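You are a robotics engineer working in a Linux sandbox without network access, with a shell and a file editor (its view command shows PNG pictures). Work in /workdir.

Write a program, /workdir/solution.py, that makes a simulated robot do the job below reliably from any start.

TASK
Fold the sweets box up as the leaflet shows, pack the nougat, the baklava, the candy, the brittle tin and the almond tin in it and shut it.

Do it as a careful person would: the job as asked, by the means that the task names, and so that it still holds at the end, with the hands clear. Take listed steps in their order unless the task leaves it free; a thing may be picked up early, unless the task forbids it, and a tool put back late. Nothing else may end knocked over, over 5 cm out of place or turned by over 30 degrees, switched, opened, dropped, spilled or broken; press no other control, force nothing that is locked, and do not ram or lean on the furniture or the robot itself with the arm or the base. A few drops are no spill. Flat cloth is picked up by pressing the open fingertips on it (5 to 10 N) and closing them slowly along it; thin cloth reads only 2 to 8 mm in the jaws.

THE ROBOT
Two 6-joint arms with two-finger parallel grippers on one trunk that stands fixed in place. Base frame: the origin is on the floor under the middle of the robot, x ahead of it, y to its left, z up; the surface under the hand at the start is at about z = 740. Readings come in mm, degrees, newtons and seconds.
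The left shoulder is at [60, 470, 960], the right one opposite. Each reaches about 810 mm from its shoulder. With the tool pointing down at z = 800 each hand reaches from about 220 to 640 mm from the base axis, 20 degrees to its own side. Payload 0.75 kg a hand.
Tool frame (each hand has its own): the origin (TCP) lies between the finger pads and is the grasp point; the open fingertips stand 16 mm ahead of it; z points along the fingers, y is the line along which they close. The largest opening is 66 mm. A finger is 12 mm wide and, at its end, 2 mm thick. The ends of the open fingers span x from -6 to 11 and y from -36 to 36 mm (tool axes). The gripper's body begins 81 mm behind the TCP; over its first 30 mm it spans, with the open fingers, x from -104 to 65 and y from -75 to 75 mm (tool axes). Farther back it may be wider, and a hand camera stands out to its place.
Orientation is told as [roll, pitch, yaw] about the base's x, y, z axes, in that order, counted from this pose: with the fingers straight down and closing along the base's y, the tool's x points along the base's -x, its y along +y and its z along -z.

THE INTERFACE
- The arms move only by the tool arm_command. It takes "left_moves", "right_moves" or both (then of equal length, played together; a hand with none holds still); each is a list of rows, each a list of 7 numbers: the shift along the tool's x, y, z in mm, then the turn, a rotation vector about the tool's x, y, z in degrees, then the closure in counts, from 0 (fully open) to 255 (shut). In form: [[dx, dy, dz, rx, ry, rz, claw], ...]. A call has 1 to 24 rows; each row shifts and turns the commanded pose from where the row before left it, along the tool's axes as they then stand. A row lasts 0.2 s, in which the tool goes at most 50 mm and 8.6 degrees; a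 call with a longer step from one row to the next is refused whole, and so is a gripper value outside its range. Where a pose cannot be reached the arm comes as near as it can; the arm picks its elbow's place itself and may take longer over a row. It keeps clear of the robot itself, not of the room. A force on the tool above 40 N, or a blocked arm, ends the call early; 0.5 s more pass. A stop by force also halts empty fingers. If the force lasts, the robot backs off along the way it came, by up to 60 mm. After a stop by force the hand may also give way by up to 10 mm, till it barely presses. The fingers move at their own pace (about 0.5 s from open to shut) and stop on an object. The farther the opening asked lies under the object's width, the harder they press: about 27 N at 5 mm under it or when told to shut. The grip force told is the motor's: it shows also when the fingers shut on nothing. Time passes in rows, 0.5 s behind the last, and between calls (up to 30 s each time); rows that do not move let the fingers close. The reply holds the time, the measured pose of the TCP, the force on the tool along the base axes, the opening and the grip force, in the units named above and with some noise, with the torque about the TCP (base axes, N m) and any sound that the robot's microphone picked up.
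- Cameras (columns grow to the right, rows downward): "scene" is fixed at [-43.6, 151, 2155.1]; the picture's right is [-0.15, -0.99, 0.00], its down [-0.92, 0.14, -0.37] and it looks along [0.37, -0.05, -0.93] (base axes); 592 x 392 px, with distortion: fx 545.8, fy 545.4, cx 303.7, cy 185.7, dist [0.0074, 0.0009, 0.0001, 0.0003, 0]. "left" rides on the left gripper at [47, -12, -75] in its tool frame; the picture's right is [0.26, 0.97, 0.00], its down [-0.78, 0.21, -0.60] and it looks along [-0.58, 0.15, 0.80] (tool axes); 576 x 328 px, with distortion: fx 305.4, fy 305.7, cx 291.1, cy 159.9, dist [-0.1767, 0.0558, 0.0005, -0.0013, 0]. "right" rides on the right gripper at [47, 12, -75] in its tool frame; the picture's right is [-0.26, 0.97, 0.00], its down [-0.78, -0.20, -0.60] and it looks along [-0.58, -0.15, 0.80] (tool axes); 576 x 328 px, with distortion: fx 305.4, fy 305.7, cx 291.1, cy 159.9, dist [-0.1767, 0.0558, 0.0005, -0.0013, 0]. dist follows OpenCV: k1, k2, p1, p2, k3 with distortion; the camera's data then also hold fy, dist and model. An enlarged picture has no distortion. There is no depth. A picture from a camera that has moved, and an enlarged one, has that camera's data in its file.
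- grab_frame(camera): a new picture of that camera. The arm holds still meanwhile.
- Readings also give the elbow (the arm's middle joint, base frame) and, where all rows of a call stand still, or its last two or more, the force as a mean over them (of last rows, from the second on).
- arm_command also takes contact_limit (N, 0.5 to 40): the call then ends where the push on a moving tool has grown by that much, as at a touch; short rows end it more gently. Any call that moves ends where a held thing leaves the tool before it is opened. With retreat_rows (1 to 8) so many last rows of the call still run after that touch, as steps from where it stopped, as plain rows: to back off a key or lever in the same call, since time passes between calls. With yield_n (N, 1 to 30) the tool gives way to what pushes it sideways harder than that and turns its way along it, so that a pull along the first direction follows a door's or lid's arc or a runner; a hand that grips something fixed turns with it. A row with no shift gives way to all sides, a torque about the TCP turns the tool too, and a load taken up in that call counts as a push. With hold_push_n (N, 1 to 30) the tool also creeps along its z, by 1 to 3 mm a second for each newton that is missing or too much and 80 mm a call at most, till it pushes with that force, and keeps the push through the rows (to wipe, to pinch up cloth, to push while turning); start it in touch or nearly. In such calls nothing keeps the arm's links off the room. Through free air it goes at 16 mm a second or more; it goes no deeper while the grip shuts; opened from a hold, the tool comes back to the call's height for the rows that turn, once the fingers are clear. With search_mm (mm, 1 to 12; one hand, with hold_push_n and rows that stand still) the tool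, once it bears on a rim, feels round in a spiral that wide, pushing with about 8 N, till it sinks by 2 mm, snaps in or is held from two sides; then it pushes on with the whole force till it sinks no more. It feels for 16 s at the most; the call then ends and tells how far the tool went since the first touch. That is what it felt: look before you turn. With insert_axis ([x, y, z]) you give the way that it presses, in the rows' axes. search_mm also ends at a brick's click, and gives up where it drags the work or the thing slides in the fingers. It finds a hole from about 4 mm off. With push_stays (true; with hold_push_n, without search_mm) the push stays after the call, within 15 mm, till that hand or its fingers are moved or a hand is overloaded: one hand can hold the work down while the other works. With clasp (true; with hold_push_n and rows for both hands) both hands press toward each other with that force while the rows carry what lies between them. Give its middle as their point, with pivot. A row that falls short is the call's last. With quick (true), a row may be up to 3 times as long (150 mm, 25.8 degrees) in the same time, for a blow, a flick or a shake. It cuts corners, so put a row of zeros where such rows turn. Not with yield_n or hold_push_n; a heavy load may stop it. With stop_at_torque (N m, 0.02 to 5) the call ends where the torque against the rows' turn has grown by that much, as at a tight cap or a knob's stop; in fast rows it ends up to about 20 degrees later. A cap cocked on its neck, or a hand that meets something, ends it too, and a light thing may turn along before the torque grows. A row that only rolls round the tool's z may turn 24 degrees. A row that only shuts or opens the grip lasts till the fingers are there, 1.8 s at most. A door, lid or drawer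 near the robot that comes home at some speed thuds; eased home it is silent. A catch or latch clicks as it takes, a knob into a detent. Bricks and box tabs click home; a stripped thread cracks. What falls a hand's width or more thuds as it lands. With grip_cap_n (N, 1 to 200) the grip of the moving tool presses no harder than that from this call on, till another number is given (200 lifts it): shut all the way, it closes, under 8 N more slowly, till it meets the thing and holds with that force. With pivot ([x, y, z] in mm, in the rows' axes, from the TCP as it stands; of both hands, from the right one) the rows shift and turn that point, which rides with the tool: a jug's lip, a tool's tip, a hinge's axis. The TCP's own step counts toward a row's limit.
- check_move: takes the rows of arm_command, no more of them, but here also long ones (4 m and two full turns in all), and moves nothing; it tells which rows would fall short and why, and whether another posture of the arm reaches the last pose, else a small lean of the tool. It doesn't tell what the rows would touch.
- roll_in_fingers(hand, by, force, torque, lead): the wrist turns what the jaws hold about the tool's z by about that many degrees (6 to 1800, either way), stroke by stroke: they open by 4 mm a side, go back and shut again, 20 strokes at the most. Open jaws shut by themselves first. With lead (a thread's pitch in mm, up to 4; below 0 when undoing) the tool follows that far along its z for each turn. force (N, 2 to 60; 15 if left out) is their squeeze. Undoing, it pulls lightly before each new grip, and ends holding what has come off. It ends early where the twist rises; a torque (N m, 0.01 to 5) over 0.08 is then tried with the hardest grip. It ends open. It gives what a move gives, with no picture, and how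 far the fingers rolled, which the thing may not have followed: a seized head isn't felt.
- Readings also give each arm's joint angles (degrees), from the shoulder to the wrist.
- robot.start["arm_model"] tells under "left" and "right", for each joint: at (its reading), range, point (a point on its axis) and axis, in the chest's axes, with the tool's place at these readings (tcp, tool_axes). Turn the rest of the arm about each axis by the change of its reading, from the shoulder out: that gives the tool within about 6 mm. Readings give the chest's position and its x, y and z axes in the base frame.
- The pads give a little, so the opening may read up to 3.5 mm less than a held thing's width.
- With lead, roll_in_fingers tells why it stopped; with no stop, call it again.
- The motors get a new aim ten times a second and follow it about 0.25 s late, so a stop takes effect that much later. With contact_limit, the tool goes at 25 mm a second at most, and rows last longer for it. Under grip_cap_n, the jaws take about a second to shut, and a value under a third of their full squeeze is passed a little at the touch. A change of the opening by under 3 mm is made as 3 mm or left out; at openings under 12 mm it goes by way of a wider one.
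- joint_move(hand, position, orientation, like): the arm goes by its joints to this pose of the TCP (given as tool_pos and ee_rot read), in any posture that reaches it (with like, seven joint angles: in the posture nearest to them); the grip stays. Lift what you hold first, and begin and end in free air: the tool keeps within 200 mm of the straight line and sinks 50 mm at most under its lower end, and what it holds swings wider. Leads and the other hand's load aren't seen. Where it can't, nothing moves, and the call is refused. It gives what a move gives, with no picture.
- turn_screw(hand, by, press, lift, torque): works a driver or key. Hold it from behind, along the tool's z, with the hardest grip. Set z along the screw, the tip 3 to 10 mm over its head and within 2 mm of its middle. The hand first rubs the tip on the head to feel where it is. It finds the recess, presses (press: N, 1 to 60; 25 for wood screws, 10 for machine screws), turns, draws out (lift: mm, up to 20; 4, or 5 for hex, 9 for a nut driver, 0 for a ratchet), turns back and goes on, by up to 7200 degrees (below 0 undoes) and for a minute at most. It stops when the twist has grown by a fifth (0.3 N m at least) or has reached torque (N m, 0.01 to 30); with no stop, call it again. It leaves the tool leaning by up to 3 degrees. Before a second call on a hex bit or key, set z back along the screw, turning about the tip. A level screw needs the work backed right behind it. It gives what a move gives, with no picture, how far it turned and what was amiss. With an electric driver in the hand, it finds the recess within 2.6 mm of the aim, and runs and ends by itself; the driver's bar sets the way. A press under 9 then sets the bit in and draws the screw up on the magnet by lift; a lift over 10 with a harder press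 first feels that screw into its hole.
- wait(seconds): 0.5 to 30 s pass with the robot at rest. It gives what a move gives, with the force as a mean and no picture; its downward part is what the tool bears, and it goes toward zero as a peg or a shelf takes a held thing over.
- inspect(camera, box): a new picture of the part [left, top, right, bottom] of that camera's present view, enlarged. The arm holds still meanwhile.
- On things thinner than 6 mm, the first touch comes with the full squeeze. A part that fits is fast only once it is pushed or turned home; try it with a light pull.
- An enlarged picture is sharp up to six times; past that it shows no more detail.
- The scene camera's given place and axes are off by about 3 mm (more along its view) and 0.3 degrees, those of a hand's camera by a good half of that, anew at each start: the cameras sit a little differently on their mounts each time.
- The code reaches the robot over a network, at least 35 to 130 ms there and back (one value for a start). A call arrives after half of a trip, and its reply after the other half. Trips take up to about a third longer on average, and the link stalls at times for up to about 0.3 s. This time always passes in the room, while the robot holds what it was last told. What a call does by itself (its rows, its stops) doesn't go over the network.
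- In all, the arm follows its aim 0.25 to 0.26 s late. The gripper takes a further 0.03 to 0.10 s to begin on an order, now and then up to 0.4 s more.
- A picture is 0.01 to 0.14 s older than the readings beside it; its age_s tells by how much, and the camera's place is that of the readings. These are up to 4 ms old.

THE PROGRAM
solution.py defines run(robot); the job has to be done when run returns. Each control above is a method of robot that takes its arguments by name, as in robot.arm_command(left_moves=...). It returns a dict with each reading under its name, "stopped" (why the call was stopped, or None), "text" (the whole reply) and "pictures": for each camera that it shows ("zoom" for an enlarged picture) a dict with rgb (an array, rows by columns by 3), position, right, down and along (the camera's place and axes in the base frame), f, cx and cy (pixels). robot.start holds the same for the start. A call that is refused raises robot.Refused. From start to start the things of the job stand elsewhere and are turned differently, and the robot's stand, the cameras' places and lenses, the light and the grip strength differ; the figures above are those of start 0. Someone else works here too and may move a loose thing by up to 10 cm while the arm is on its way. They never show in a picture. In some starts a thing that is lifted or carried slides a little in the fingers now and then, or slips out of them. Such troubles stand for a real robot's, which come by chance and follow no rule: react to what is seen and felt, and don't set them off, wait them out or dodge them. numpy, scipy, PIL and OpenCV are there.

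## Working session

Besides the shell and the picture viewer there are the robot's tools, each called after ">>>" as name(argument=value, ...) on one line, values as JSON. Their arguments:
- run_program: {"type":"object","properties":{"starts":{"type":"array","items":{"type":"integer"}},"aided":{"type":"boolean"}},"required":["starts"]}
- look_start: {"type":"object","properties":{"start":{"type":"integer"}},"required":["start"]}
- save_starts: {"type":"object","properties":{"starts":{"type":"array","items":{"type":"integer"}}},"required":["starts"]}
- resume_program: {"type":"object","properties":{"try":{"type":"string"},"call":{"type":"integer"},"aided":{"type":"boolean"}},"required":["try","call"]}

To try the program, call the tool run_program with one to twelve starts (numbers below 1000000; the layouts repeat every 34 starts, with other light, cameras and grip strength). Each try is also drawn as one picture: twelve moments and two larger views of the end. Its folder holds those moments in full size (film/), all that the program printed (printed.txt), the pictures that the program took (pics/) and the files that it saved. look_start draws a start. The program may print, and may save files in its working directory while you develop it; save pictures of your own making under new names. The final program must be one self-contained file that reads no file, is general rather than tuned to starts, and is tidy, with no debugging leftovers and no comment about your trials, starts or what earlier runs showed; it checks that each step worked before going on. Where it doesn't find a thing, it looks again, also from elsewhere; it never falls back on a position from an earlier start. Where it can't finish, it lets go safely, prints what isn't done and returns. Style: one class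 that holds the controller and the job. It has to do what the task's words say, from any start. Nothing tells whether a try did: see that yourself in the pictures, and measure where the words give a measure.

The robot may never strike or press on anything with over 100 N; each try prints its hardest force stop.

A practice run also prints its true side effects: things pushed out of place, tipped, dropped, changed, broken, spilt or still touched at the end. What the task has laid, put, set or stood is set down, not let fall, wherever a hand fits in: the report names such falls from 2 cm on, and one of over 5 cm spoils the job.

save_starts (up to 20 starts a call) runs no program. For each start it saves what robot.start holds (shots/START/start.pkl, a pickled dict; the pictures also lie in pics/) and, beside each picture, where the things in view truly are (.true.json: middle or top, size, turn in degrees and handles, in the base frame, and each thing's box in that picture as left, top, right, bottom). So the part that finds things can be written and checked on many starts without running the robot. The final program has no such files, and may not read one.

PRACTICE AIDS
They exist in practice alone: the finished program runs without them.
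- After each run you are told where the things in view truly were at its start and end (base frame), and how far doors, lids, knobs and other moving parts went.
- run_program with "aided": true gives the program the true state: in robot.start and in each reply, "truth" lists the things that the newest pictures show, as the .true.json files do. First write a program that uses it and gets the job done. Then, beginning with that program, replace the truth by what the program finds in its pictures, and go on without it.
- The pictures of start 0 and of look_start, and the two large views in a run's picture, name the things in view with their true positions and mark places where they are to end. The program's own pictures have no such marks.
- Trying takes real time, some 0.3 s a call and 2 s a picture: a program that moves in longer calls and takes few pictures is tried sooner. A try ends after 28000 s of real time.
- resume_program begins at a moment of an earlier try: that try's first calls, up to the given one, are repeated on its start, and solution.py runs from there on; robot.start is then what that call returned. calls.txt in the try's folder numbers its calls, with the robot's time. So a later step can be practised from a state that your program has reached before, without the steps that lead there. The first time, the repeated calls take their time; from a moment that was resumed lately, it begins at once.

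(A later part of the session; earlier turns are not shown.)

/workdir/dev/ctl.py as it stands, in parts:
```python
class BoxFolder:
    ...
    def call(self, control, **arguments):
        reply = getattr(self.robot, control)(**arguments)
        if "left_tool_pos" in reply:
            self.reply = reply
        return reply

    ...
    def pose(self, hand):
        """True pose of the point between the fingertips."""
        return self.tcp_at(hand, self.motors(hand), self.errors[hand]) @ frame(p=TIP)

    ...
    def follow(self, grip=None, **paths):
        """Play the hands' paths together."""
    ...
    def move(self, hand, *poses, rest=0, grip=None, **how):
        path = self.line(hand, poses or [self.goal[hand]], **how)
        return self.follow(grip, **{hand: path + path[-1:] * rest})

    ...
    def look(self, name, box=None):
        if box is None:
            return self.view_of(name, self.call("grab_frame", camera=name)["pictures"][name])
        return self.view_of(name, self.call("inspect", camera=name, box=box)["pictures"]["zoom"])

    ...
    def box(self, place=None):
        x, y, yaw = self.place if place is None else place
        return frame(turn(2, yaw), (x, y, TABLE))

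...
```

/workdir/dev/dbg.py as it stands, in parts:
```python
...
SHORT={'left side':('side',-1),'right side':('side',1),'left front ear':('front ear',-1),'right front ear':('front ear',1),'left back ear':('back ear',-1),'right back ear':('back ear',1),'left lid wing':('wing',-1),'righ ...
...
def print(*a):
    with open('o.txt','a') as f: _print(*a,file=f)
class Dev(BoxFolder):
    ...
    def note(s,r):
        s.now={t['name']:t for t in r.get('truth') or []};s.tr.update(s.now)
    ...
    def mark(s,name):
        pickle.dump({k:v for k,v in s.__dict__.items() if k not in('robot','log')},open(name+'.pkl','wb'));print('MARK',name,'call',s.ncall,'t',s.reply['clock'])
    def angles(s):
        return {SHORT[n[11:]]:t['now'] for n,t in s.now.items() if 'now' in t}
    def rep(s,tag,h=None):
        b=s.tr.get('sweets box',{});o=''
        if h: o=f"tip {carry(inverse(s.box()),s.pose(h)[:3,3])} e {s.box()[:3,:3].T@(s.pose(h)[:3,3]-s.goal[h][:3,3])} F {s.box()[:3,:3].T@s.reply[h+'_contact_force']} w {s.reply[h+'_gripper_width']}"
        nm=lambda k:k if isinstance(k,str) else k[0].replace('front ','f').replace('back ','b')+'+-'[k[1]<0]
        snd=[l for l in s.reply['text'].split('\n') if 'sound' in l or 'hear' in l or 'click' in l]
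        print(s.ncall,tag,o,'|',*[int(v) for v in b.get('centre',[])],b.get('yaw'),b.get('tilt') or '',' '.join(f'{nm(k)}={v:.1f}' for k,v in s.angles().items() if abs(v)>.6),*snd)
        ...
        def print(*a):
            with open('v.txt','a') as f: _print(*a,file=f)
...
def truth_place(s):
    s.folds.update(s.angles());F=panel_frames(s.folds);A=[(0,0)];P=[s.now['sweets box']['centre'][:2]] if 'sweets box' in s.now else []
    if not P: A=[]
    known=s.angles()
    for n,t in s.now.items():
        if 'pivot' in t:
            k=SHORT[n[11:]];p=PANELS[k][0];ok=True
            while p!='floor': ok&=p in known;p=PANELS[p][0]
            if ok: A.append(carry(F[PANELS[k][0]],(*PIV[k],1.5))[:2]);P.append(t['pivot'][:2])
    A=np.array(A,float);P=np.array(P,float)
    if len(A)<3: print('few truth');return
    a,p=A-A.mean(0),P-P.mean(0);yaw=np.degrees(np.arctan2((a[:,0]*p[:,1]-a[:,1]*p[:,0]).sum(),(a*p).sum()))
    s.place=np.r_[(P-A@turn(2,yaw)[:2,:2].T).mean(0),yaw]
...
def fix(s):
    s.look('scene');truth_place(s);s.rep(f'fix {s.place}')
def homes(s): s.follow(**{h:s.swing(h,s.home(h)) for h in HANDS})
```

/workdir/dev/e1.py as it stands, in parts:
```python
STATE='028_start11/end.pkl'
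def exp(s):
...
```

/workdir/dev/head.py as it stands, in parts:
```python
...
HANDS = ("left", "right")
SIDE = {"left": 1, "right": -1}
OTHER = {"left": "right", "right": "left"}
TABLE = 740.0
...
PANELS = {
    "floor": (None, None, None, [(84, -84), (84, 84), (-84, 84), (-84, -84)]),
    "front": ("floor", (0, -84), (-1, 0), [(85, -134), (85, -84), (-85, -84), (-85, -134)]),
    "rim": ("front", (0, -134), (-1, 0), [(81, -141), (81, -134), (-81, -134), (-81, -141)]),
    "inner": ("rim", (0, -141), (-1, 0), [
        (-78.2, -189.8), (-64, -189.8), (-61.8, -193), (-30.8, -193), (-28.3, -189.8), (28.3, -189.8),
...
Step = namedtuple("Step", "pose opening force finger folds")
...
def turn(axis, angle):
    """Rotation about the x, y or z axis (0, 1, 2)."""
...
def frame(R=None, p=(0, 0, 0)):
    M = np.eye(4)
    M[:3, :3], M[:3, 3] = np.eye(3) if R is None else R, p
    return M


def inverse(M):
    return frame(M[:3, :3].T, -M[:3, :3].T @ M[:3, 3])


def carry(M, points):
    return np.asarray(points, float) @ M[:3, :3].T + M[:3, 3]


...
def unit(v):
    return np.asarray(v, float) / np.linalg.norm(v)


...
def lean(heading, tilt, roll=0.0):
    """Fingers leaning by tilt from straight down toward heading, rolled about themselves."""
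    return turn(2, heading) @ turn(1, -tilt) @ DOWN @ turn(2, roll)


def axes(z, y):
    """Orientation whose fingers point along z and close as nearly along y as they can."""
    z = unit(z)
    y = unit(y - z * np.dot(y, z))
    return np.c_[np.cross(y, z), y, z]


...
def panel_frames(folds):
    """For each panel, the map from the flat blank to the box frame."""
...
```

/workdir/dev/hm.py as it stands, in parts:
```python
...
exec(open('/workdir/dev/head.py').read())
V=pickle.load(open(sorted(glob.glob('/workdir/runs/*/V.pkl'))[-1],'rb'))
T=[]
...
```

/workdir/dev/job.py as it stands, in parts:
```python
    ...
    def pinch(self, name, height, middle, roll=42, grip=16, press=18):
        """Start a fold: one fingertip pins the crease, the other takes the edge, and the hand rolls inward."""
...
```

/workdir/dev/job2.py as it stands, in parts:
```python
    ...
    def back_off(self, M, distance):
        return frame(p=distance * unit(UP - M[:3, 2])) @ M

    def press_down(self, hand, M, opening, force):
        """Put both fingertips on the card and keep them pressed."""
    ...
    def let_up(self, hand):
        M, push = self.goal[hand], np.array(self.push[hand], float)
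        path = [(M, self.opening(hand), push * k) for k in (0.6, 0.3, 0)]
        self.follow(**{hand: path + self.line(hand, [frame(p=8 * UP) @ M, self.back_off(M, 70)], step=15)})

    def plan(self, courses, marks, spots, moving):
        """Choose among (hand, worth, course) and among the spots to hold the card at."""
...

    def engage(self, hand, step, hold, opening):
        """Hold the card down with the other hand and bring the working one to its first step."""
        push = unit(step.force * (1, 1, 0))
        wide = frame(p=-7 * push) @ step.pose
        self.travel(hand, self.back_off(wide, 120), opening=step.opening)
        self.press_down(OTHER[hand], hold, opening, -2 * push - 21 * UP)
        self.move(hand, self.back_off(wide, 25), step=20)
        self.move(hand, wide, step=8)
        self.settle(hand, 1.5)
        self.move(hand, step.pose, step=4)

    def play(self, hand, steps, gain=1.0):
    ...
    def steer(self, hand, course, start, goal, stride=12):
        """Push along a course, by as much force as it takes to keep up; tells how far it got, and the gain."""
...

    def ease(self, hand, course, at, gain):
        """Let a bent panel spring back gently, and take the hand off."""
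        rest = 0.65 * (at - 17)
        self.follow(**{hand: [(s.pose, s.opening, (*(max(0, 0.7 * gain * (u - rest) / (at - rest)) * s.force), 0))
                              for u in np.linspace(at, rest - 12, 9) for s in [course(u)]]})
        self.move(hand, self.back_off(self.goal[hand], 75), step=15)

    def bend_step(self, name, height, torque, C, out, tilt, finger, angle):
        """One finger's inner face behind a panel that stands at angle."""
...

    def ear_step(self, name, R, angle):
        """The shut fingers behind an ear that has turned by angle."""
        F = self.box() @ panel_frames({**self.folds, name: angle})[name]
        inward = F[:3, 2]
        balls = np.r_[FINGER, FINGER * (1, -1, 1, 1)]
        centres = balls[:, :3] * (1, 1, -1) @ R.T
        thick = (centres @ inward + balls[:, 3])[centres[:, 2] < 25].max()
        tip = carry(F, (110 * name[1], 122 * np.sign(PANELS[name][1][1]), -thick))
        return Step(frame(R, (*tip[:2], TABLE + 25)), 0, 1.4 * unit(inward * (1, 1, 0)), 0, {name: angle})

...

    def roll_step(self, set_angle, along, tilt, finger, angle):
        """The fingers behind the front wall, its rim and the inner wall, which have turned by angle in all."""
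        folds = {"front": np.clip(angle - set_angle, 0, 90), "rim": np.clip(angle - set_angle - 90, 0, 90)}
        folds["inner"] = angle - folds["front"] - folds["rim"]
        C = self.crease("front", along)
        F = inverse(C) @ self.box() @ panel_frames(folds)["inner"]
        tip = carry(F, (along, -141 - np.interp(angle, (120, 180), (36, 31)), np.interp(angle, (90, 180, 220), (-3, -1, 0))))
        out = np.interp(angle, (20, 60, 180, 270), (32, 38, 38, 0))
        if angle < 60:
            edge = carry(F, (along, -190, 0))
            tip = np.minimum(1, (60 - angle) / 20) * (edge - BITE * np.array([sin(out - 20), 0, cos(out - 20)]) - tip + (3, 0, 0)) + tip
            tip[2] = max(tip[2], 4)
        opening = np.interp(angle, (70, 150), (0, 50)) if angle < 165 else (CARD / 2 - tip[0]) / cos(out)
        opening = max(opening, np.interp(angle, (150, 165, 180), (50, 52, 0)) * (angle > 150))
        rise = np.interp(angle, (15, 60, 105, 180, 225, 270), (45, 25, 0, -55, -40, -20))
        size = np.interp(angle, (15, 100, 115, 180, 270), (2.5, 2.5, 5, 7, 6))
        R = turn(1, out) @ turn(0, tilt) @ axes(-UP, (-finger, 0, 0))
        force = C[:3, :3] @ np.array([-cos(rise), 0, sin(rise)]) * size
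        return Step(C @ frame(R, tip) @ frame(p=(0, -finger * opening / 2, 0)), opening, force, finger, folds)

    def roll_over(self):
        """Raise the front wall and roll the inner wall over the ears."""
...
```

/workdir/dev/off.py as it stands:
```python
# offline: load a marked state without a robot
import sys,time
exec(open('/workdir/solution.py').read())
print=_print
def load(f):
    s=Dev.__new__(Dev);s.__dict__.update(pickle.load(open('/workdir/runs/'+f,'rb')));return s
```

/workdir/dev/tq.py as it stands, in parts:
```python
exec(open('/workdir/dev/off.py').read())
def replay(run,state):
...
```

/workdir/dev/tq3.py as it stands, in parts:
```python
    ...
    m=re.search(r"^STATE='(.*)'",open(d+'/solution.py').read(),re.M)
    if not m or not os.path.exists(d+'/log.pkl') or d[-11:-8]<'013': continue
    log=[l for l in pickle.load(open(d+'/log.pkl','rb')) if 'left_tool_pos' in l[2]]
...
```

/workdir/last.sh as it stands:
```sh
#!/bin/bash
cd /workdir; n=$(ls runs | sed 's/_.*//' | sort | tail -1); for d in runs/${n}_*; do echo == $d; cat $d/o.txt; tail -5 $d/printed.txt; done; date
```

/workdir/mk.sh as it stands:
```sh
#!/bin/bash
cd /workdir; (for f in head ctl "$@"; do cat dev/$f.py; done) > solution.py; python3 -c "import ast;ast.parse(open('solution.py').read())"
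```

```bash
cd /workdir && ./last.sh
```

```text
== runs/030_start11
94 fix [403.5 -71.7   4.2]  | 403 -72 741 4.0  fear-=-6.2 side-=84.5
pinch ('side', 1) ('right', -25, 10, -1) 2.9
101 shut x 1.7 g 9.8 tip [110.9 -25.2   3.4] e [ 2.5 -0.2  0.9] F [ 2.   1.6 13.9] w 50.6 | 405 -72 742 4.0  side+=1.0 side-=84.4
102 roll 39.0 tip [ 96.6 -28.8   8.9] e [ -8.6  -3.8 -10.9] F [1.3 1.  5.9] w 13.0 | 408 -74 741 4.0  side+=9.3 side-=84.3 fear-=-6.2
106 fix [398.9 -75.2   3.7]  | 399 -75 742 4.0  fear-=-6.2 side-=84.1
plan [('side', 1)] 17.8 [18.  -0.7] right [-0.2  0.6 -0.8] [17.8 -8. ] [-16.   -0.    5.6] [ 0.  -0.6 -0.8] 40
113 press tip [-16.2  -1.1   6.9] e [ 0.   0.4 -0.3] F [ 0.1 -5.1 15.6] w 40.1 | 399 -75 741 4.0  side-=84.1 bear-=-6.2 side+=9.2 fear-=-6.2
137 got 139 off 1.0 gain 2.15 tip [ 45.7 -15.2  27.1] e [ 0.5 -0.2  0.2] F [9.7 2.9 9.9] w 23.9 | 398 -74 741 4.0  side+=145.0 side-=84.0 fear+=-23.5 bear-=-6.2 bear+=-23.5 fear-=-6.1
141 free tip [ 91.8 -40.7 106.9] e [-0.3 -0.   0.3] F [ 1.4  0.9 -1.9] w 25.6 | 397 -74 741 4.0  side-=84.0 side+=86.9 fear+=-12.4 bear-=-6.1 bear+=-12.4 fear-=-6.1
143 fix [397.5 -73.9   3.6]  | 397 -74 741 4.0  fear-=-6.1 fear+=-12.4 side-=84.0
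MARK sides call 143 t 211.8
plan [('front ear', -1)] 15.4 [18.  0.] right [ 0.  0. -1.] [18.  -0.4] [ 0.  30.   5.6] [ 0.  -0.6 -0.8] 66.0
149 press tip [-0.1 30.4  6.7] e [-0.  -0.  -0.2] F [ 4.4 -3.3 19.6] w 65.9 | 398 -75 741 4.0  side+=86.9 side-=84.0 bear+=-12.4 bear-=-6.1 fear-=-6.1 fear+=-12.4
158 got 47 off 5.9 gain 3.68 tip [ -63.8 -121.3   20.2] e [-10.8 -13.5  -4.8] F [-11.9 -15.1   7.6] w 0.0 | 399 -75 745 4.0 3 fear-=19.0 back=2.7 front=-11.0 rim=5.8 side-=123.2 inner=2.8 side+=86.9 bear-=-6.1 bear+=-12.4
161 free tip [ -98.2 -123.9   99.2] e [-0.9 -0.2 -0.8] F [-0.8 -0.9 -1.6] w 0.0 | 398 -74 741 4.0  fear-=6.6 bear-=-6.1 bear+=-12.4 side-=84.6 side+=86.8 inner=1.4
163 fix [398.4 -74.2   3.7]  | 398 -74 741 4.0  fear-=6.6 inner=1.4 fear+=-12.4 side-=84.6
plan [('front ear', 1)] 18 [18.  0.] right [ 0.  0. -1.] [18.   1.9] [ 0.  10.   4.9] [ 0.1 -0.4 -0.9] 66.0
171 press tip [0.4 8.5 6.1] e [ 0.1  0.1 -0.4] F [ 3.8 -8.1 18.1] w 65.9 | 398 -74 741 4.0  side+=86.8 side-=84.6 bear-=-6.1 bear+=-12.4 fear+=-12.4 fear-=6.6
182 got 149 off 2.0 gain 0.42 tip [108.6 -47.3  26.5] e [-1.3 -0.   1.5] F [-5.4 -4.2  0.5] w 0.0 | 398 -74 741 4.0  side+=86.9 fear+=-8.8 side-=84.6 bear-=-6.1 bear+=-12.4 fear-=6.6
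185 free tip [ 109.6 -112.8  102.8] e [-0.3 -1.7  2.8] F [-1.  -1.3 -1.3] w 0.0 | 398 -73 741 4.0  fear+=-8.9 side-=84.6 side+=86.9 bear-=-6.1 bear+=-12.4 fear-=6.6
187 fix [397.9 -73.2   3.7]  | 398 -73 741 4.0  fear-=6.6 inner=1.3 fear+=-8.9 side-=84.6
MARK ears call 187 t 279.7
pinch inner ('right', 0, 0, -1) 15.8
192 shut x -2.1 g 15.0 tip [   0.3 -165.5    1.7] e [ 0.3 -0.6 -0. ] F [ 0.6 -0.2 17.7] w 53.3 | 398 -75 742 4.0  inner=0.7 rim=1.1 fear-=6.6 fear+=-8.9 side+=86.8 side-=84.5
193 roll 39.5 tip [   0.4 -159.    19.6] e [ 0.4  0.5 -0.3] F [-1.4 -1.7 19. ] w 49.1 | 398 -75 741 4.0  inner=41.0 rim=6.7 fear-=6.6 fear+=-8.9 side+=86.8 side-=84.5
197 fix [398.  -74.7   3.8]  | 398 -75 742 4.0  fear-=6.6 inner=15.1 fear+=-8.9 side-=84.5
MARK b call 197 t 294.5
plan ['front', 'rim'] 17.1 [18.  0.] right [-0.   0.5 -0.8] [17.1 -0.3] [-0.  20.   6.2] [ 0.  -0.7 -0.7] 66.0
204 press tip [ 0.9 20.2  8.1] e [-0.   0.2 -0.2] F [ 4.2 -4.7 17.7] w 65.9 | 399 -75 741 4.0  side+=86.8 side-=84.5 bear+=-12.4 bear-=-6.1 inner=15.1 fear-=6.6
219 got 183 off 4.4 gain 0.40 tip [ -4.2 -64.4  38.9] e [-4.2  1.5 -2.6] F [-3.6 -2.1  1.5] w 49.1 | 398 -75 741 4.0  side+=86.8 fear-=6.4 side-=71.9 inner=15.2 fear+=-9.0 bear+=-12.4
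MARK roll call 220 t 322.2
221 v 190 tip [ -8.  -59.8  31.3] e [-8.   6.  -4.5] F [-3.4 -2.6  0.8] w 49.1 | 398 -75 741 4.0  side+=86.8 fear-=6.4 side-=71.9 inner=15.2 fear+=-9.0 bear+=-12.4
222 v 200 tip [ -7.4 -60.6  27.1] e [-7.4  5.8 -4.8] F [-3.1 -2.2 -0.4] w 43.0 | 398 -75 741 4.0  side+=86.8 fear-=6.4 side-=71.9 inner=15.2 fear+=-9.0 bear+=-12.4
223 v 210 tip [ -8.2 -61.8  25. ] e [-8.2  5.6 -4. ] F [-3.6 -2.4  0.1] w 40.1 | 398 -75 741 4.0  side+=86.8 fear-=6.4 side-=71.9 inner=15.2 fear+=-9.0 bear+=-12.4
224 v 220 tip [ -8.1 -61.6  22.9] e [-8.1  7.3 -3.4] F [-3.1 -2.5  1.2] w 37.2 | 398 -75 741 4.0  side+=86.8 fear-=6.4 side-=71.9 inner=15.2 fear+=-9.0 bear+=-12.3
225 v 230 tip [ -7.1 -63.1  21.3] e [-7.1  7.6 -2.9] F [-2.3 -2.   1.6] w 30.0 | 398 -75 741 4.0  side+=86.8 fear-=6.4 side-=71.9 inner=15.2 fear+=-9.0 bear+=-12.3
226 v 240 tip [ -7.  -64.3  20.8] e [-7.   8.6 -1.8] F [-3.2 -3.1  0.9] w 26.0 | 398 -75 741 4.0  side+=86.8 fear-=6.4 side-=71.9 inner=15.2 fear+=-9.0 bear+=-12.3
227 v 250 tip [ -6.  -66.7  20.1] e [-6.   8.6 -1.3] F [-2.2 -2.2  2.1] w 20.2 | 398 -75 741 4.0  side+=86.8 fear-=6.4 side-=71.9 inner=15.2 fear+=-9.0 bear+=-12.3
228 v 260 tip [ -5.1 -67.8  20.8] e [-5.1 10.   0.1] F [-3.5 -3.   1.8] w 17.0 | 398 -75 741 4.0  side+=86.8 fear-=6.4 side-=71.9 inner=15.2 fear+=-9.0 bear+=-12.3
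229 v 270 tip [ -5.8 -68.7  20.8] e [-5.8 11.8  0.3] F [-2.3 -2.3  1.1] w 10.1 | 398 -75 741 4.0  side+=86.8 fear-=6.4 side-=71.9 inner=15.2 fear+=-9.0 bear+=-12.3
231 shut tip [ -5.6 -69.4  20.7] e [-5.6 11.1  0.2] F [1.1 1.8 0.1] w 0.0 | 398 -75 741 4.0  side+=86.8 fear-=6.4 side-=71.9 inner=15.2 fear+=-9.0 bear+=-12.3
234 free tip [  0.7 -82.2  95. ] e [ 0.7 -1.7 -0.5] F [-1.  -0.3 -2.6] w 30.0 | 398 -75 742 4.0  side+=86.8 bear+=-12.3 side-=71.9 bear-=-6.1 fear+=-9.0 fear-=6.4
236 fix [398.  -74.9   3.5]  | 398 -75 742 4.0  fear-=6.4 inner=15.2 fear+=-9.0 side-=71.9
MARK end call 236 t 343.5
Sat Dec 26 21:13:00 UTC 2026
```

```bash
cd /workdir && grep -A9 "^21[0-2] " runs/030_start11/v.txt | cut -c1-190 | head -12;  grep "^15[3-8] " runs/030_start11/v.txt | cut -c1-220
```

```text
210 aim 41 got 43 off 1.2 gain 0.88 tip [   1.2 -170.3   47.3] e [1.2 2.8 3.4] F [-0.2 -0.8 -1.9] w 0.0 | 399 -75 741 4.0  inner=15.2 side+=86.8 side-=71.9 fear+=-8.9 fear-=6.4 bear+=-12.4
211 aim 55 got 58 off 1.1 gain 0.76 tip [  -1.  -149.9   67.2] e [-1.   4.   3.1] F [-0.1  1.  -2.2] w 0.0 | 399 -75 741 4.0  inner=15.2 side+=86.8 side-=71.9 fear-=6.4 fear+=-8.9 bear+=-12.
212 aim 70 got 73 off 1.7 gain 0.64 tip [  -1.4 -129.8   83.1] e [-1.4  4.4  3.3] F [-0.2 -0.8 -2.2] w 0.0 | 399 -75 741 4.0  side+=86.8 inner=15.2 side-=71.9 fear-=6.4 fear+=-8.9 bear+=-12.
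213 aim 85 got 88 off 1.3 gain 0.52 tip [  -0.3 -111.7   89.7] e [-0.3  4.1  2.3] F [-2.6 -1.2 -1. ] w 10.1 | 399 -75 741 4.0  side+=86.8 side-=71.9 inner=15.2 fear+=-8.9 fear-=6.4 bear+=-12
214 aim 100 got 101 off 1.6 gain 0.48 tip [ -1.4 -93.1  89. ] e [-1.4  2.3  0.3] F [-3.4 -1.6  0.2] w 18.9 | 398 -75 741 4.0  side+=86.8 side-=71.9 inner=15.2 fear-=6.4 fear+=-8.9 bear+=-12.
215 aim 113 got 119 off 2.7 gain 0.40 tip [ -2.1 -78.4  84.7] e [-2.1  5.  -0.2] F [-3.6 -2.1  1.1] w 27.1 | 398 -75 741 4.0  side+=86.8 side-=71.9 fear-=6.4 fear+=-9.0 inner=15.2 bear+=-12.
216 aim 131 got 136 off 4.6 gain 0.40 tip [ -3.6 -71.2  74.7] e [-3.6  4.6 -0.4] F [-2.8 -1.8  2.2] w 38.0 | 398 -75 741 4.0  side+=86.8 side-=71.9 fear-=6.4 fear+=-9.0 inner=15.2 bear+=-12.
217 aim 148 got 151 off 4.6 gain 0.40 tip [ -3.1 -67.7  61.8] e [-3.1  4.  -0.7] F [-2.  -1.1  1.8] w 49.1 | 398 -75 741 4.0  side+=86.8 side-=71.9 fear-=6.4 fear+=-9.0 inner=15.2 bear+=-12.
218 aim 163 got 167 off 5.2 gain 0.40 tip [ -4.2 -64.9  49.7] e [-4.2  3.5 -2.1] F [-2.6 -2.2  0.9] w 52.1 | 398 -75 741 4.0  side+=86.8 side-=71.9 fear-=6.4 fear+=-9.0 inner=15.2 bear+=-12.
219 aim 179 got 183 off 4.4 gain 0.40 tip [ -4.2 -64.4  38.9] e [-4.2  1.5 -2.6] F [-3.6 -2.1  1.5] w 49.1 | 398 -75 741 4.0  side+=86.8 fear-=6.4 side-=71.9 inner=15.2 fear+=-9.0 bear+=-12.
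154 aim 18 got 18 off 1.7 gain 1.00 tip [ -89.  -125.6   23.5] e [ 0.1 -0.8 -1.5] F [-2.6 -2.7  0.7] w 0.0 | 398 -75 741 4.0  fear-=11.7 side-=94.3 side+=86.9 bear-=-6.1 bear+=-12.4
155 aim 42 got 36 off 2.9 gain 1.24 tip [ -73.8 -123.9   22.4] e [-4.3 -3.2 -2.6] F [-7.4 -6.6  4.3] w 0.0 | 398 -75 743 4.0 1 fear-=17.1 back=1.2 front=-4.8 rim=2.8 side-=109.0 inner=0.9 side+=86.9 bear-=-6.1 bear+=-12.
156 aim 60 got 45 off 5.5 gain 1.84 tip [ -66.  -122.5   20.7] e [-8.1 -9.6 -4.3] F [-13.3 -13.1   8.2] w 0.0 | 398 -75 745 4.0 2 fear-=18.3 back=2.4 front=-9.5 rim=4.7 side-=120.3 inner=2.7 side+=86.9 bear-=-6.1 bear+=-
157 aim 69 got 46 off 5.9 gain 2.76 tip [ -64.8 -121.8   20.2] e [-11.2 -13.4  -4.8] F [-14.  -18.1  11.4] w 0.0 | 398 -75 745 4.0 2 fear-=18.7 back=2.6 front=-10.5 rim=5.5 side-=122.2 inner=2.7 side+=86.9 bear-=-6.1 bea
158 aim 70 got 47 off 5.9 gain 3.68 tip [ -63.8 -121.3   20.2] e [-10.8 -13.5  -4.8] F [-11.9 -15.1   7.6] w 0.0 | 399 -75 745 4.0 3 fear-=19.0 back=2.7 front=-11.0 rim=5.8 side-=123.2 inner=2.8 side+=86.9 bear-=-6.1 bea
```

View /workdir/runs/030_start11/film.png

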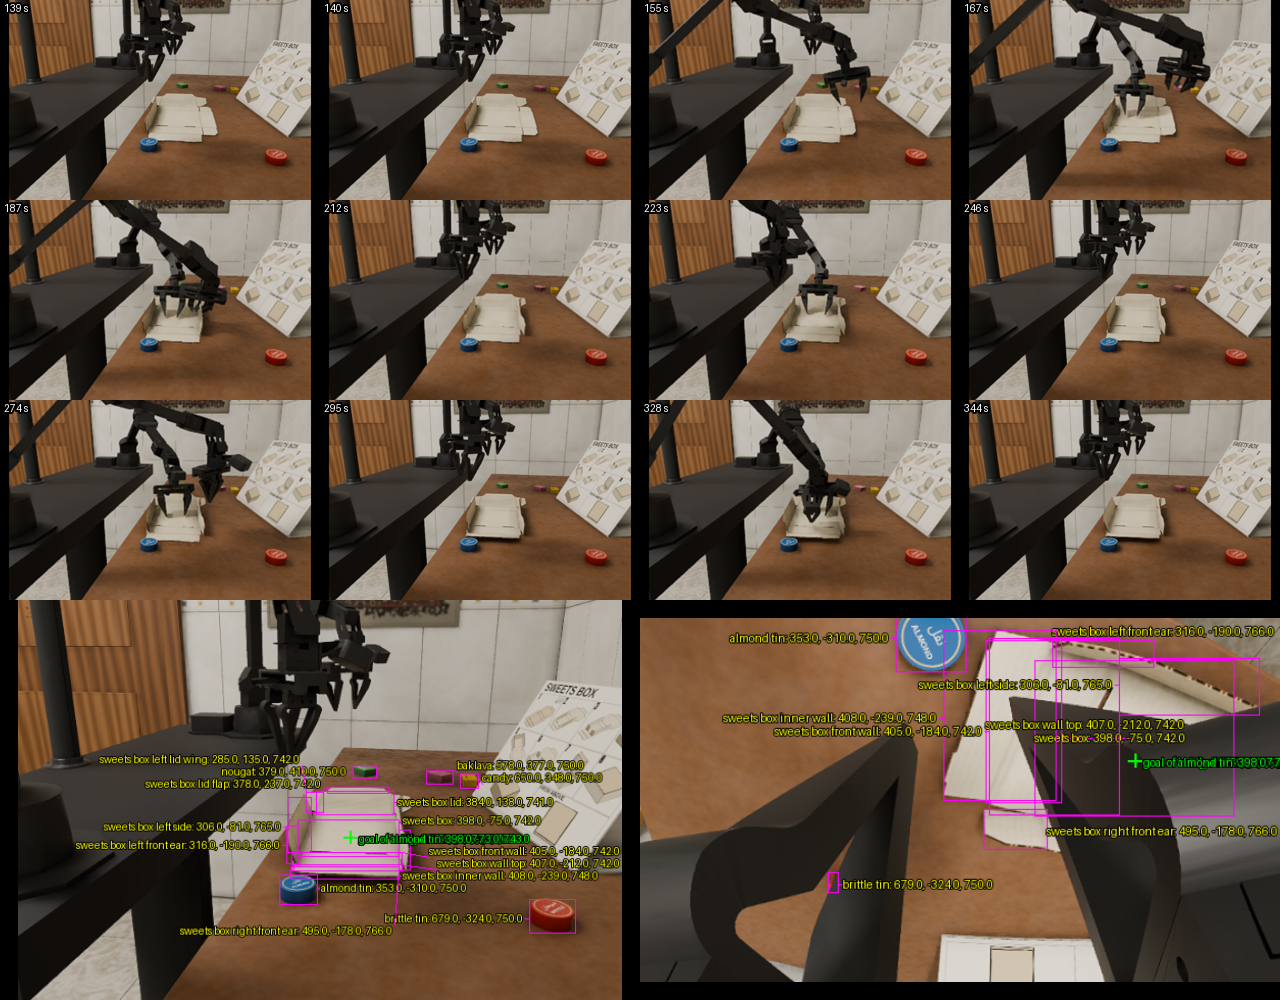

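```bash
cd /workdir && cat > dev/tr.py <<'E'
exec(open('/workdir/dev/off.py').read())
import glob
d=sorted(glob.glob('/workdir/runs/*'))[-1] if sys.argv[1]=='-' else '/workdir/runs/'+sys.argv[1]
log=pickle.load(open(d+'/log.pkl','rb'));s=load(d.split('/')[-1]+'/end.pkl');n0=s.ncall-len(log)
for i,(c,k,r,goal,place,folds) in enumerate(log):
    n=n0+i+1
    if int(sys.argv[2])<=n<=int(sys.argv[3]) and 'left_tool_pos' in r:
        s.reply=r;s.goal=goal;s.place=place;s.note(r);s.ncall=n
        for h in HANDS:
            if h+'_moves' in k: s.rep(f"{r['clock']} {h[0]}{len(k[h+'_moves'])} z{(s.box()[:3,:3].T@s.pose(h)[:3,2]*10).round()}",h)
E
python3 dev/tr.py - 203 209 | cut -c1-230
```

```text
203 304.6 l3 z[-0. -7. -7.] tip [ 0.9 20.   8.2] e [0.9 0.  2. ] F [-3.6  5.6 10.8] w 65.9 | 399 -75 741 4.0  side+=86.8 side-=84.5 bear+=-12.4 bear-=-6.1 inner=15.1 fear-=6.6
204 305.9 l3 z[-0. -7. -7.] tip [ 0.9 20.2  8.1] e [-0.   0.2 -0.2] F [ 4.2 -4.7 17.7] w 65.9 | 399 -75 741 4.0  side+=86.8 side-=84.5 bear+=-12.4 bear-=-6.1 inner=15.1 fear-=6.6
205 306.7 l1 z[-0. -7. -7.] tip [ 0.9 20.2  8. ] e [-0.1  0.1 -0.2] F [ 4.2 -1.  23. ] w 65.9 | 399 -75 741 4.0  side+=86.8 side-=84.5 bear+=-12.4 bear-=-6.1 inner=15.1 fear-=6.6
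206 308.3 r5 z[-0.  5. -8.] tip [  -1.3 -202.4   26.9] e [-1.3  0.4 -1.1] F [-3.5 -1.4  0.5] w 0.0 | 399 -75 741 4.0  inner=15.1 side+=86.8 side-=84.5 bear+=-12.4 bear-=-6.1 fear-=6.6
207 309.7 r4 z[-0.  5. -8.] tip [   0.7 -195.9    4.3] e [ 0.7 -0.1  0.3] F [-3.3  0.   1.6] w 0.0 | 399 -75 741 4.0  inner=15.1 side+=86.8 side-=84.5 bear+=-12.4 bear-=-6.1 fear-=6.6
208 310.7 r2 z[-0.  5. -8.] tip [  -1.1 -188.9    3.7] e [-1.1  0.  -0.3] F [-3.9 -2.1  1. ] w 0.0 | 399 -75 741 4.0  inner=15.1 side+=86.8 side-=84.5 bear+=-12.4 fear-=6.5 bear-=-6.1
209 311.7 r2 z[-0.  6. -8.] tip [  -0.7 -181.5   23.1] e [-0.7  2.3  1. ] F [ 3.  -0.8 -5.1] w 0.0 | 399 -75 741 4.0  inner=27.6 rim=6.1 front=2.5 side+=86.8 side-=78.3 fear-=7.0 fear+=-8.9 bear+=-12.4
```

```bash
cd /workdir && python3 - <<'E'
s=open('dev/job2.py').read()
a=s.index('    def ear_step(');b=s.index('    def roll_step(')
s=s[:a]+'''    def ear_step(self, name, tilted, finger, angle):
        """One finger's inner face low behind an ear that has turned by angle."""
        end = np.sign(PANELS[name][1][1])
        F = self.box() @ panel_frames({**self.folds, name: angle})[name]
        inward = unit(F[:3, 2] * (1, 1, 0))
        facing = turn(2, name[1] * end * np.interp(angle, (0, 140), (8, -12))) @ inward
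        R = axes(tilted[:, 2], -finger * facing)
        tip = carry(F, (94.5 * name[1], 128 * end, -0.5))
        tip[2] = TABLE + 13
        opening = 9 + 38 * max(0, tilted[:, 2] @ inward)
        return Step(frame(R, tip) @ frame(p=(0, -finger * opening / 2, 0)), opening, 2 * inward, finger, {name: angle})

    def tuck(self, name, goal):
        """Turn an ear inward."""
        start, inward = self.folds.get(name, 0), -name[1] * self.box()[:3, 0]
        away = -np.sign(PANELS[name][1][1])
        courses = [(hand, -tilt / 4 + 40 * min(0, R[:, 2] @ inward, R[:, 2] @ unit(inward + away * self.box()[:3, 1])),
                    partial(self.ear_step, name, R, finger))
                   for hand in HANDS for heading, tilt in [(0, 0), *product((-60, -90, -120), (8, 16, 24))]
                   for R in [lean(heading * SIDE[hand], tilt)] for finger in (1, -1)]
        spots = [((0, away * d), -d / 12) for d in (10, 30)]
        hand, course, *hold = self.plan(courses, np.linspace(start, goal, 5), spots, [name])
        self.engage(hand, course(start), *hold, opening=26)
        at, gain = self.steer(hand, course, start, goal, 18)
        self.ease(hand, course, at, gain, 9)
        self.let_up(OTHER[hand])
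        self.rep('free', hand)

'''+s[b:]
s=s.replace('''    def engage(self, hand, step, hold, opening):''','''    def engage(self, hand, step, hold, spread, opening=0):''')
s=s.replace('''self.back_off(wide, 120), opening=step.opening)''','''self.back_off(wide, 120), opening=max(opening, step.opening))''')
s=s.replace('''self.press_down(OTHER[hand], hold, opening,''','''self.press_down(OTHER[hand], hold, spread,''')
s=s.replace('''        wide = frame(p=-7 * push) @ step.pose
''','''        wide = frame(p=-push * (3 if opening else 7)) @ step.pose
''')
s=s.replace('''        self.move(hand, self.back_off(wide, 25), step=20)
''','''        self.move(hand, self.back_off(wide, 55 if opening else 25), step=20)
''')
s=s.replace('''        self.move(hand, step.pose, step=4)
''','''        self.move(hand, step.pose, step=4, opening=step.opening)
''')
s=s.replace('''    def ease(self, hand, course, at, gain):''','''    def ease(self, hand, course, at, gain, spring=17):''')
s=s.replace('''        rest = 0.65 * (at - 17)
''','''        rest = 0.65 * (at - spring)
        self.folds.update(course(rest).folds)
''')
s=s.replace('''        self.follow(**{hand: [(s.pose, s.opening, (*(max(0, 0.7 * gain * (u - rest) / (at - rest)) * s.force), 0))
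                              for u in np.linspace(at, rest - 12, 9) for s in [course(u)]]})
        self.move(hand, self.back_off(self.goal[hand], 75), step=15)
''','''        self.follow(**{hand: [(s.pose, s.opening, (*(max(0, 0.7 * gain * (u - rest) / (at - rest)) * s.force), 0))
                              for u in np.linspace(at, rest - 3, 9) for s in [course(u)]]})
        self.move(hand, opening=self.opening(hand) + 12)
        self.move(hand, self.goal[hand] @ frame(p=(0, 0, -45)), self.back_off(self.goal[hand], 85), step=15)
''')
open('dev/job2.py','w').write(s)
s=open('dev/dbg.py').read()
s=s.replace("s.folds.update(s.angles());F=","s.folds.update(s.angles());F=")
s=s.replace('''    s.look('scene');truth_place(s);s.rep(f'fix {s.place}')''','''    s.look('scene');s.folds.update({SHORT[n[11:]]:t['now'] for n,t in s.tr.items() if 'now' in t});truth_place(s);s.rep(f'fix {s.place}')''')
open('dev/dbg.py','w').write(s)
E
cat > dev/e1.py <<'E'
STATE='030_start11/sides.pkl'
def exp(s):
    fix(s)
    for k in (-1,1):
        s.tuck(('front ear',k),138)
        homes(s);fix(s)
    s.mark('ears')
    assert min(s.folds['front ear',k] for k in(1,-1))>60
    s.pinch('inner',49,0)
    homes(s);fix(s);s.mark('b')
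    s.roll_over()
    homes(s);fix(s)
E
./mk.sh job job2 dbg e1 && python3 - <<'E'
exec(open('/workdir/dev/off.py').read())
s=load('030_start11/sides.pkl')
class Stop(Exception):pass
def eng(hand,st,*a,**k): print(carry(inverse(s.box()),st.pose[:3,3]),st.opening,st.force);raise Stop
s.engage=eng
s.folds={('side',-1):84,('side',1):84}
for f,fo in ((lambda:s.tuck(('front ear',-1),138),{}),(lambda:s.tuck(('front ear',1),138),{('front ear',-1):85}),(s.roll_over,{('front ear',1):85,'inner':14}),(lambda:s.tuck(('back ear',-1),138),{'front':90,'rim':90,'inner':90}),(lambda:s.tuck(('back ear',1),138),{('back ear',-1):85})):
    s.folds.update(fo);t=time.time()
    try:f()
    except Stop: print(round(time.time()-t,1))
    except Failed as e: print(e)
for nm in(('front ear',1),('back ear',-1)):
  for a in (0,70,140):
    st=s.ear_step(nm,lean(0,0),1,a);M=inverse(s.box())@st.pose
    print(a,carry(M,(0,st.opening/2,0)),M[:3,1]*10,round(st.opening,1),st.force)
E
```

```text
plan [('front ear', -1)] 6.5 [ 7.6 -2. ] right [ 0.   0.1 -1. ] [ 7.1 -0.4] [ 0.  30.   5.6] [ 0.2 -0.5 -0.8] 66.0
[ -82.5 -127.4   13.1] 9.328530771802619 [2.  0.1 0. ]
0.6
plan [('front ear', 1)] 9.1 [9.1 0. ] right [ 0.  0. -1.] [11.3  0.6] [ 0.  10.   6.2] [ 0.  -0.7 -0.7] 66.0
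[  82.6 -127.4   13. ] 9 [-2.  -0.1  0. ]
0.5
plan ['front', 'rim'] 16.7 [16.7  0. ] right [-0.   0.5 -0.8] [18.  -1.3] [ 0.  40.   5.6] [ 0.  -0.6 -0.8] 66.0
[   0.  -189.2    4. ] 0.0 [-0.1  1.8  1.8]
0.6
plan [('back ear', -1)] 5.4 [ 5.5 -2. ] left [ 0.1 -0.1 -1. ] [5.8 0.9] [  0.  -30.    4.2] [ 0.   0.3 -1. ] 66.0
[-81.5 127.3  13.4] 11.354665842197175 [2.  0.1 0. ]
1.2
plan [('back ear', 1)] 5.3 [ 5.3 -4. ] left [ 0.  -0.3 -1. ] [7.2 0.2] [  0.  -10.    4.9] [ 0.4  0.2 -0.9] 40
[ 82.3 127.4  13.3] 9.650667065830312 [-2.  -0.1  0. ]
0.6
0 [  87.1 -128.    13. ] [ 9.9 -1.4  0. ] 9 [-2.  -0.1  0. ]
70 [ 41.9 -99.   13. ] [ 3.7 -9.3  0. ] 9 [-0.8  1.8  0. ]
140 [ 53.5 -46.3  13. ] [-6.1 -7.9  0. ] 9 [ 1.4  1.4 -0. ]
0 [-87.1 128.   13. ] [-9.9  1.4  0. ] 9 [2.  0.1 0. ]
70 [-41.9  99.   13. ] [-3.7  9.3  0. ] 9 [ 0.8 -1.8  0. ]
140 [-53.5  46.3  13. ] [6.1 7.9 0. ] 9 [-1.4 -1.4 -0. ]
```

>>> resume_program(try="030_start11", call=143, aided=true)

```text
start 11: the program ran to its end; ended at 379 s after 124 calls; force stops 0; side effects: none; picture: runs/031_start11/film.png
truly, at the start (base frame, mm): sweets box middle [406.0, 5.0, 741.0], turned 2.0 degrees; nougat middle [379.0, 410.0, 750.0], turned -50.0 degrees; sweets box inside top [406.0, 7.0, 743.0], turned 2.0 degrees; baklava middle [578.0, 377.0, 750.0], turned 137.0 degrees; candy middle [650.0, 348.0, 750.0], turned -89.0 degrees; brittle tin middle [679.0, -324.0, 750.0], turned 46.0 degrees; almond tin middle [353.0, -310.0, 750.0], turned 44.0 degrees; sweets box left front ear middle [301.0, -109.0, 741.0], turned to -0.0 degrees (shut 90.0, open 0.0); sweets box front wall middle [410.0, -104.0, 741.0], turned to -0.0 degrees (shut 90.0, open 0.0); sweets box left side middle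 [297.0, 1.0, 741.0], turned to 0.0 degrees (shut 90.0, open 0.0); sweets box wall top middle [411.0, -132.0, 741.0], turned to -0.0 degrees (shut 90.0, open 0.0); sweets box inner wall middle [412.0, -160.0, 741.0], turned to -0.0 degrees (shut 90.0, open 0.0); sweets box right front ear middle [519.0, -101.0, 741.0], turned to -0.0 degrees (shut 90.0, open 0.0); sweets box left back ear middle [293.0, 110.0, 741.0], turned to 0.0 degrees (shut 90.0, open 0.0); sweets box right side middle [515.0, 9.0, 741.0], turned to 0.0 degrees (shut 90.0, open 0.0); sweets box back wall middle [402.0, 114.0, 741.0], turned to -0.0 degrees (shut 90.0, open 0.0)
truly, at the end (base frame, mm): sweets box middle [402.0, -78.0, 742.0], turned 3.0 degrees; nougat middle [379.0, 410.0, 750.0], turned -50.0 degrees; baklava middle [578.0, 377.0, 750.0], turned 137.0 degrees; candy middle [650.0, 348.0, 750.0], turned -89.0 degrees; brittle tin middle [679.0, -324.0, 750.0], turned 46.0 degrees; almond tin middle [353.0, -310.0, 750.0], turned 44.0 degrees; sweets box inner wall middle [407.0, -171.0, 801.0], turned to 71.2 degrees (shut 90.0, open 0.0); sweets box wall top middle [408.0, -192.0, 786.0], turned to 25.6 degrees (shut 90.0, open 0.0); sweets box left front ear middle [349.0, -165.0, 769.0], turned to 83.5 degrees (shut 90.0, open 0.0); sweets box front wall middle [407.0, -177.0, 762.0], turned to 54.1 degrees (shut 90.0, open 0.0); sweets box lid flap middle [385.0, 234.0, 742.0], turned to 0.0 degrees (shut 90.0, open 0.0); sweets box right front ear middle [462.0, -158.0, 768.0], turned to 85.1 degrees (shut 90.0, open 0.0); sweets box left side middle [316.0, -82.0, 767.0], turned to 84.4 degrees (shut 90.0, open 0.0); sweets box lid middle [391.0, 135.0, 741.0], turned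 to 0.0 degrees (shut 90.0, open 0.0); sweets box left lid wing middle [292.0, 133.0, 742.0], turned to 0.0 degrees (shut 90.0, open 0.0); sweets box right lid wing middle [489.0, 143.0, 742.0], turned to 0.3 degrees (shut 90.0, open 0.0)
truly, parts that move: sweets box left front ear turns from 90 (shut) to 0 (open) degrees: -0 at the start, -6.2 to 147.1 on the way, 83.5 at the end; sweets box front wall turns from 90 (shut) to 0 (open) degrees: -0 at the start, -0.3 to 95.3 on the way, 54.1 at the end; sweets box left side turns from 90 (shut) to 0 (open) degrees: 0 at the start, 0 to 87.6 on the way, 84.4 at the end; sweets box wall top turns from 90 (shut) to 0 (open) degrees: -0 at the start, -0.5 to 56.4 on the way, 25.6 at the end; sweets box inner wall turns from 90 (shut) to 0 (open) degrees: -0 at the start, -0.4 to 125.3 on the way, 71.2 at the end; sweets box right front ear turns from 90 (shut) to 0 (open) degrees: -0 at the start, -28.5 to 140.6 on the way, 85.1 at the end; sweets box left back ear turns from 90 (shut) to 0 (open) degrees: 0 at the start, -6.2 to 0 on the way, -6 at the end; sweets box right side turns from 90 (shut) to 0 (open) degrees: 0 at the start, 0 to 147 on the way, 86.7 at the end
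```

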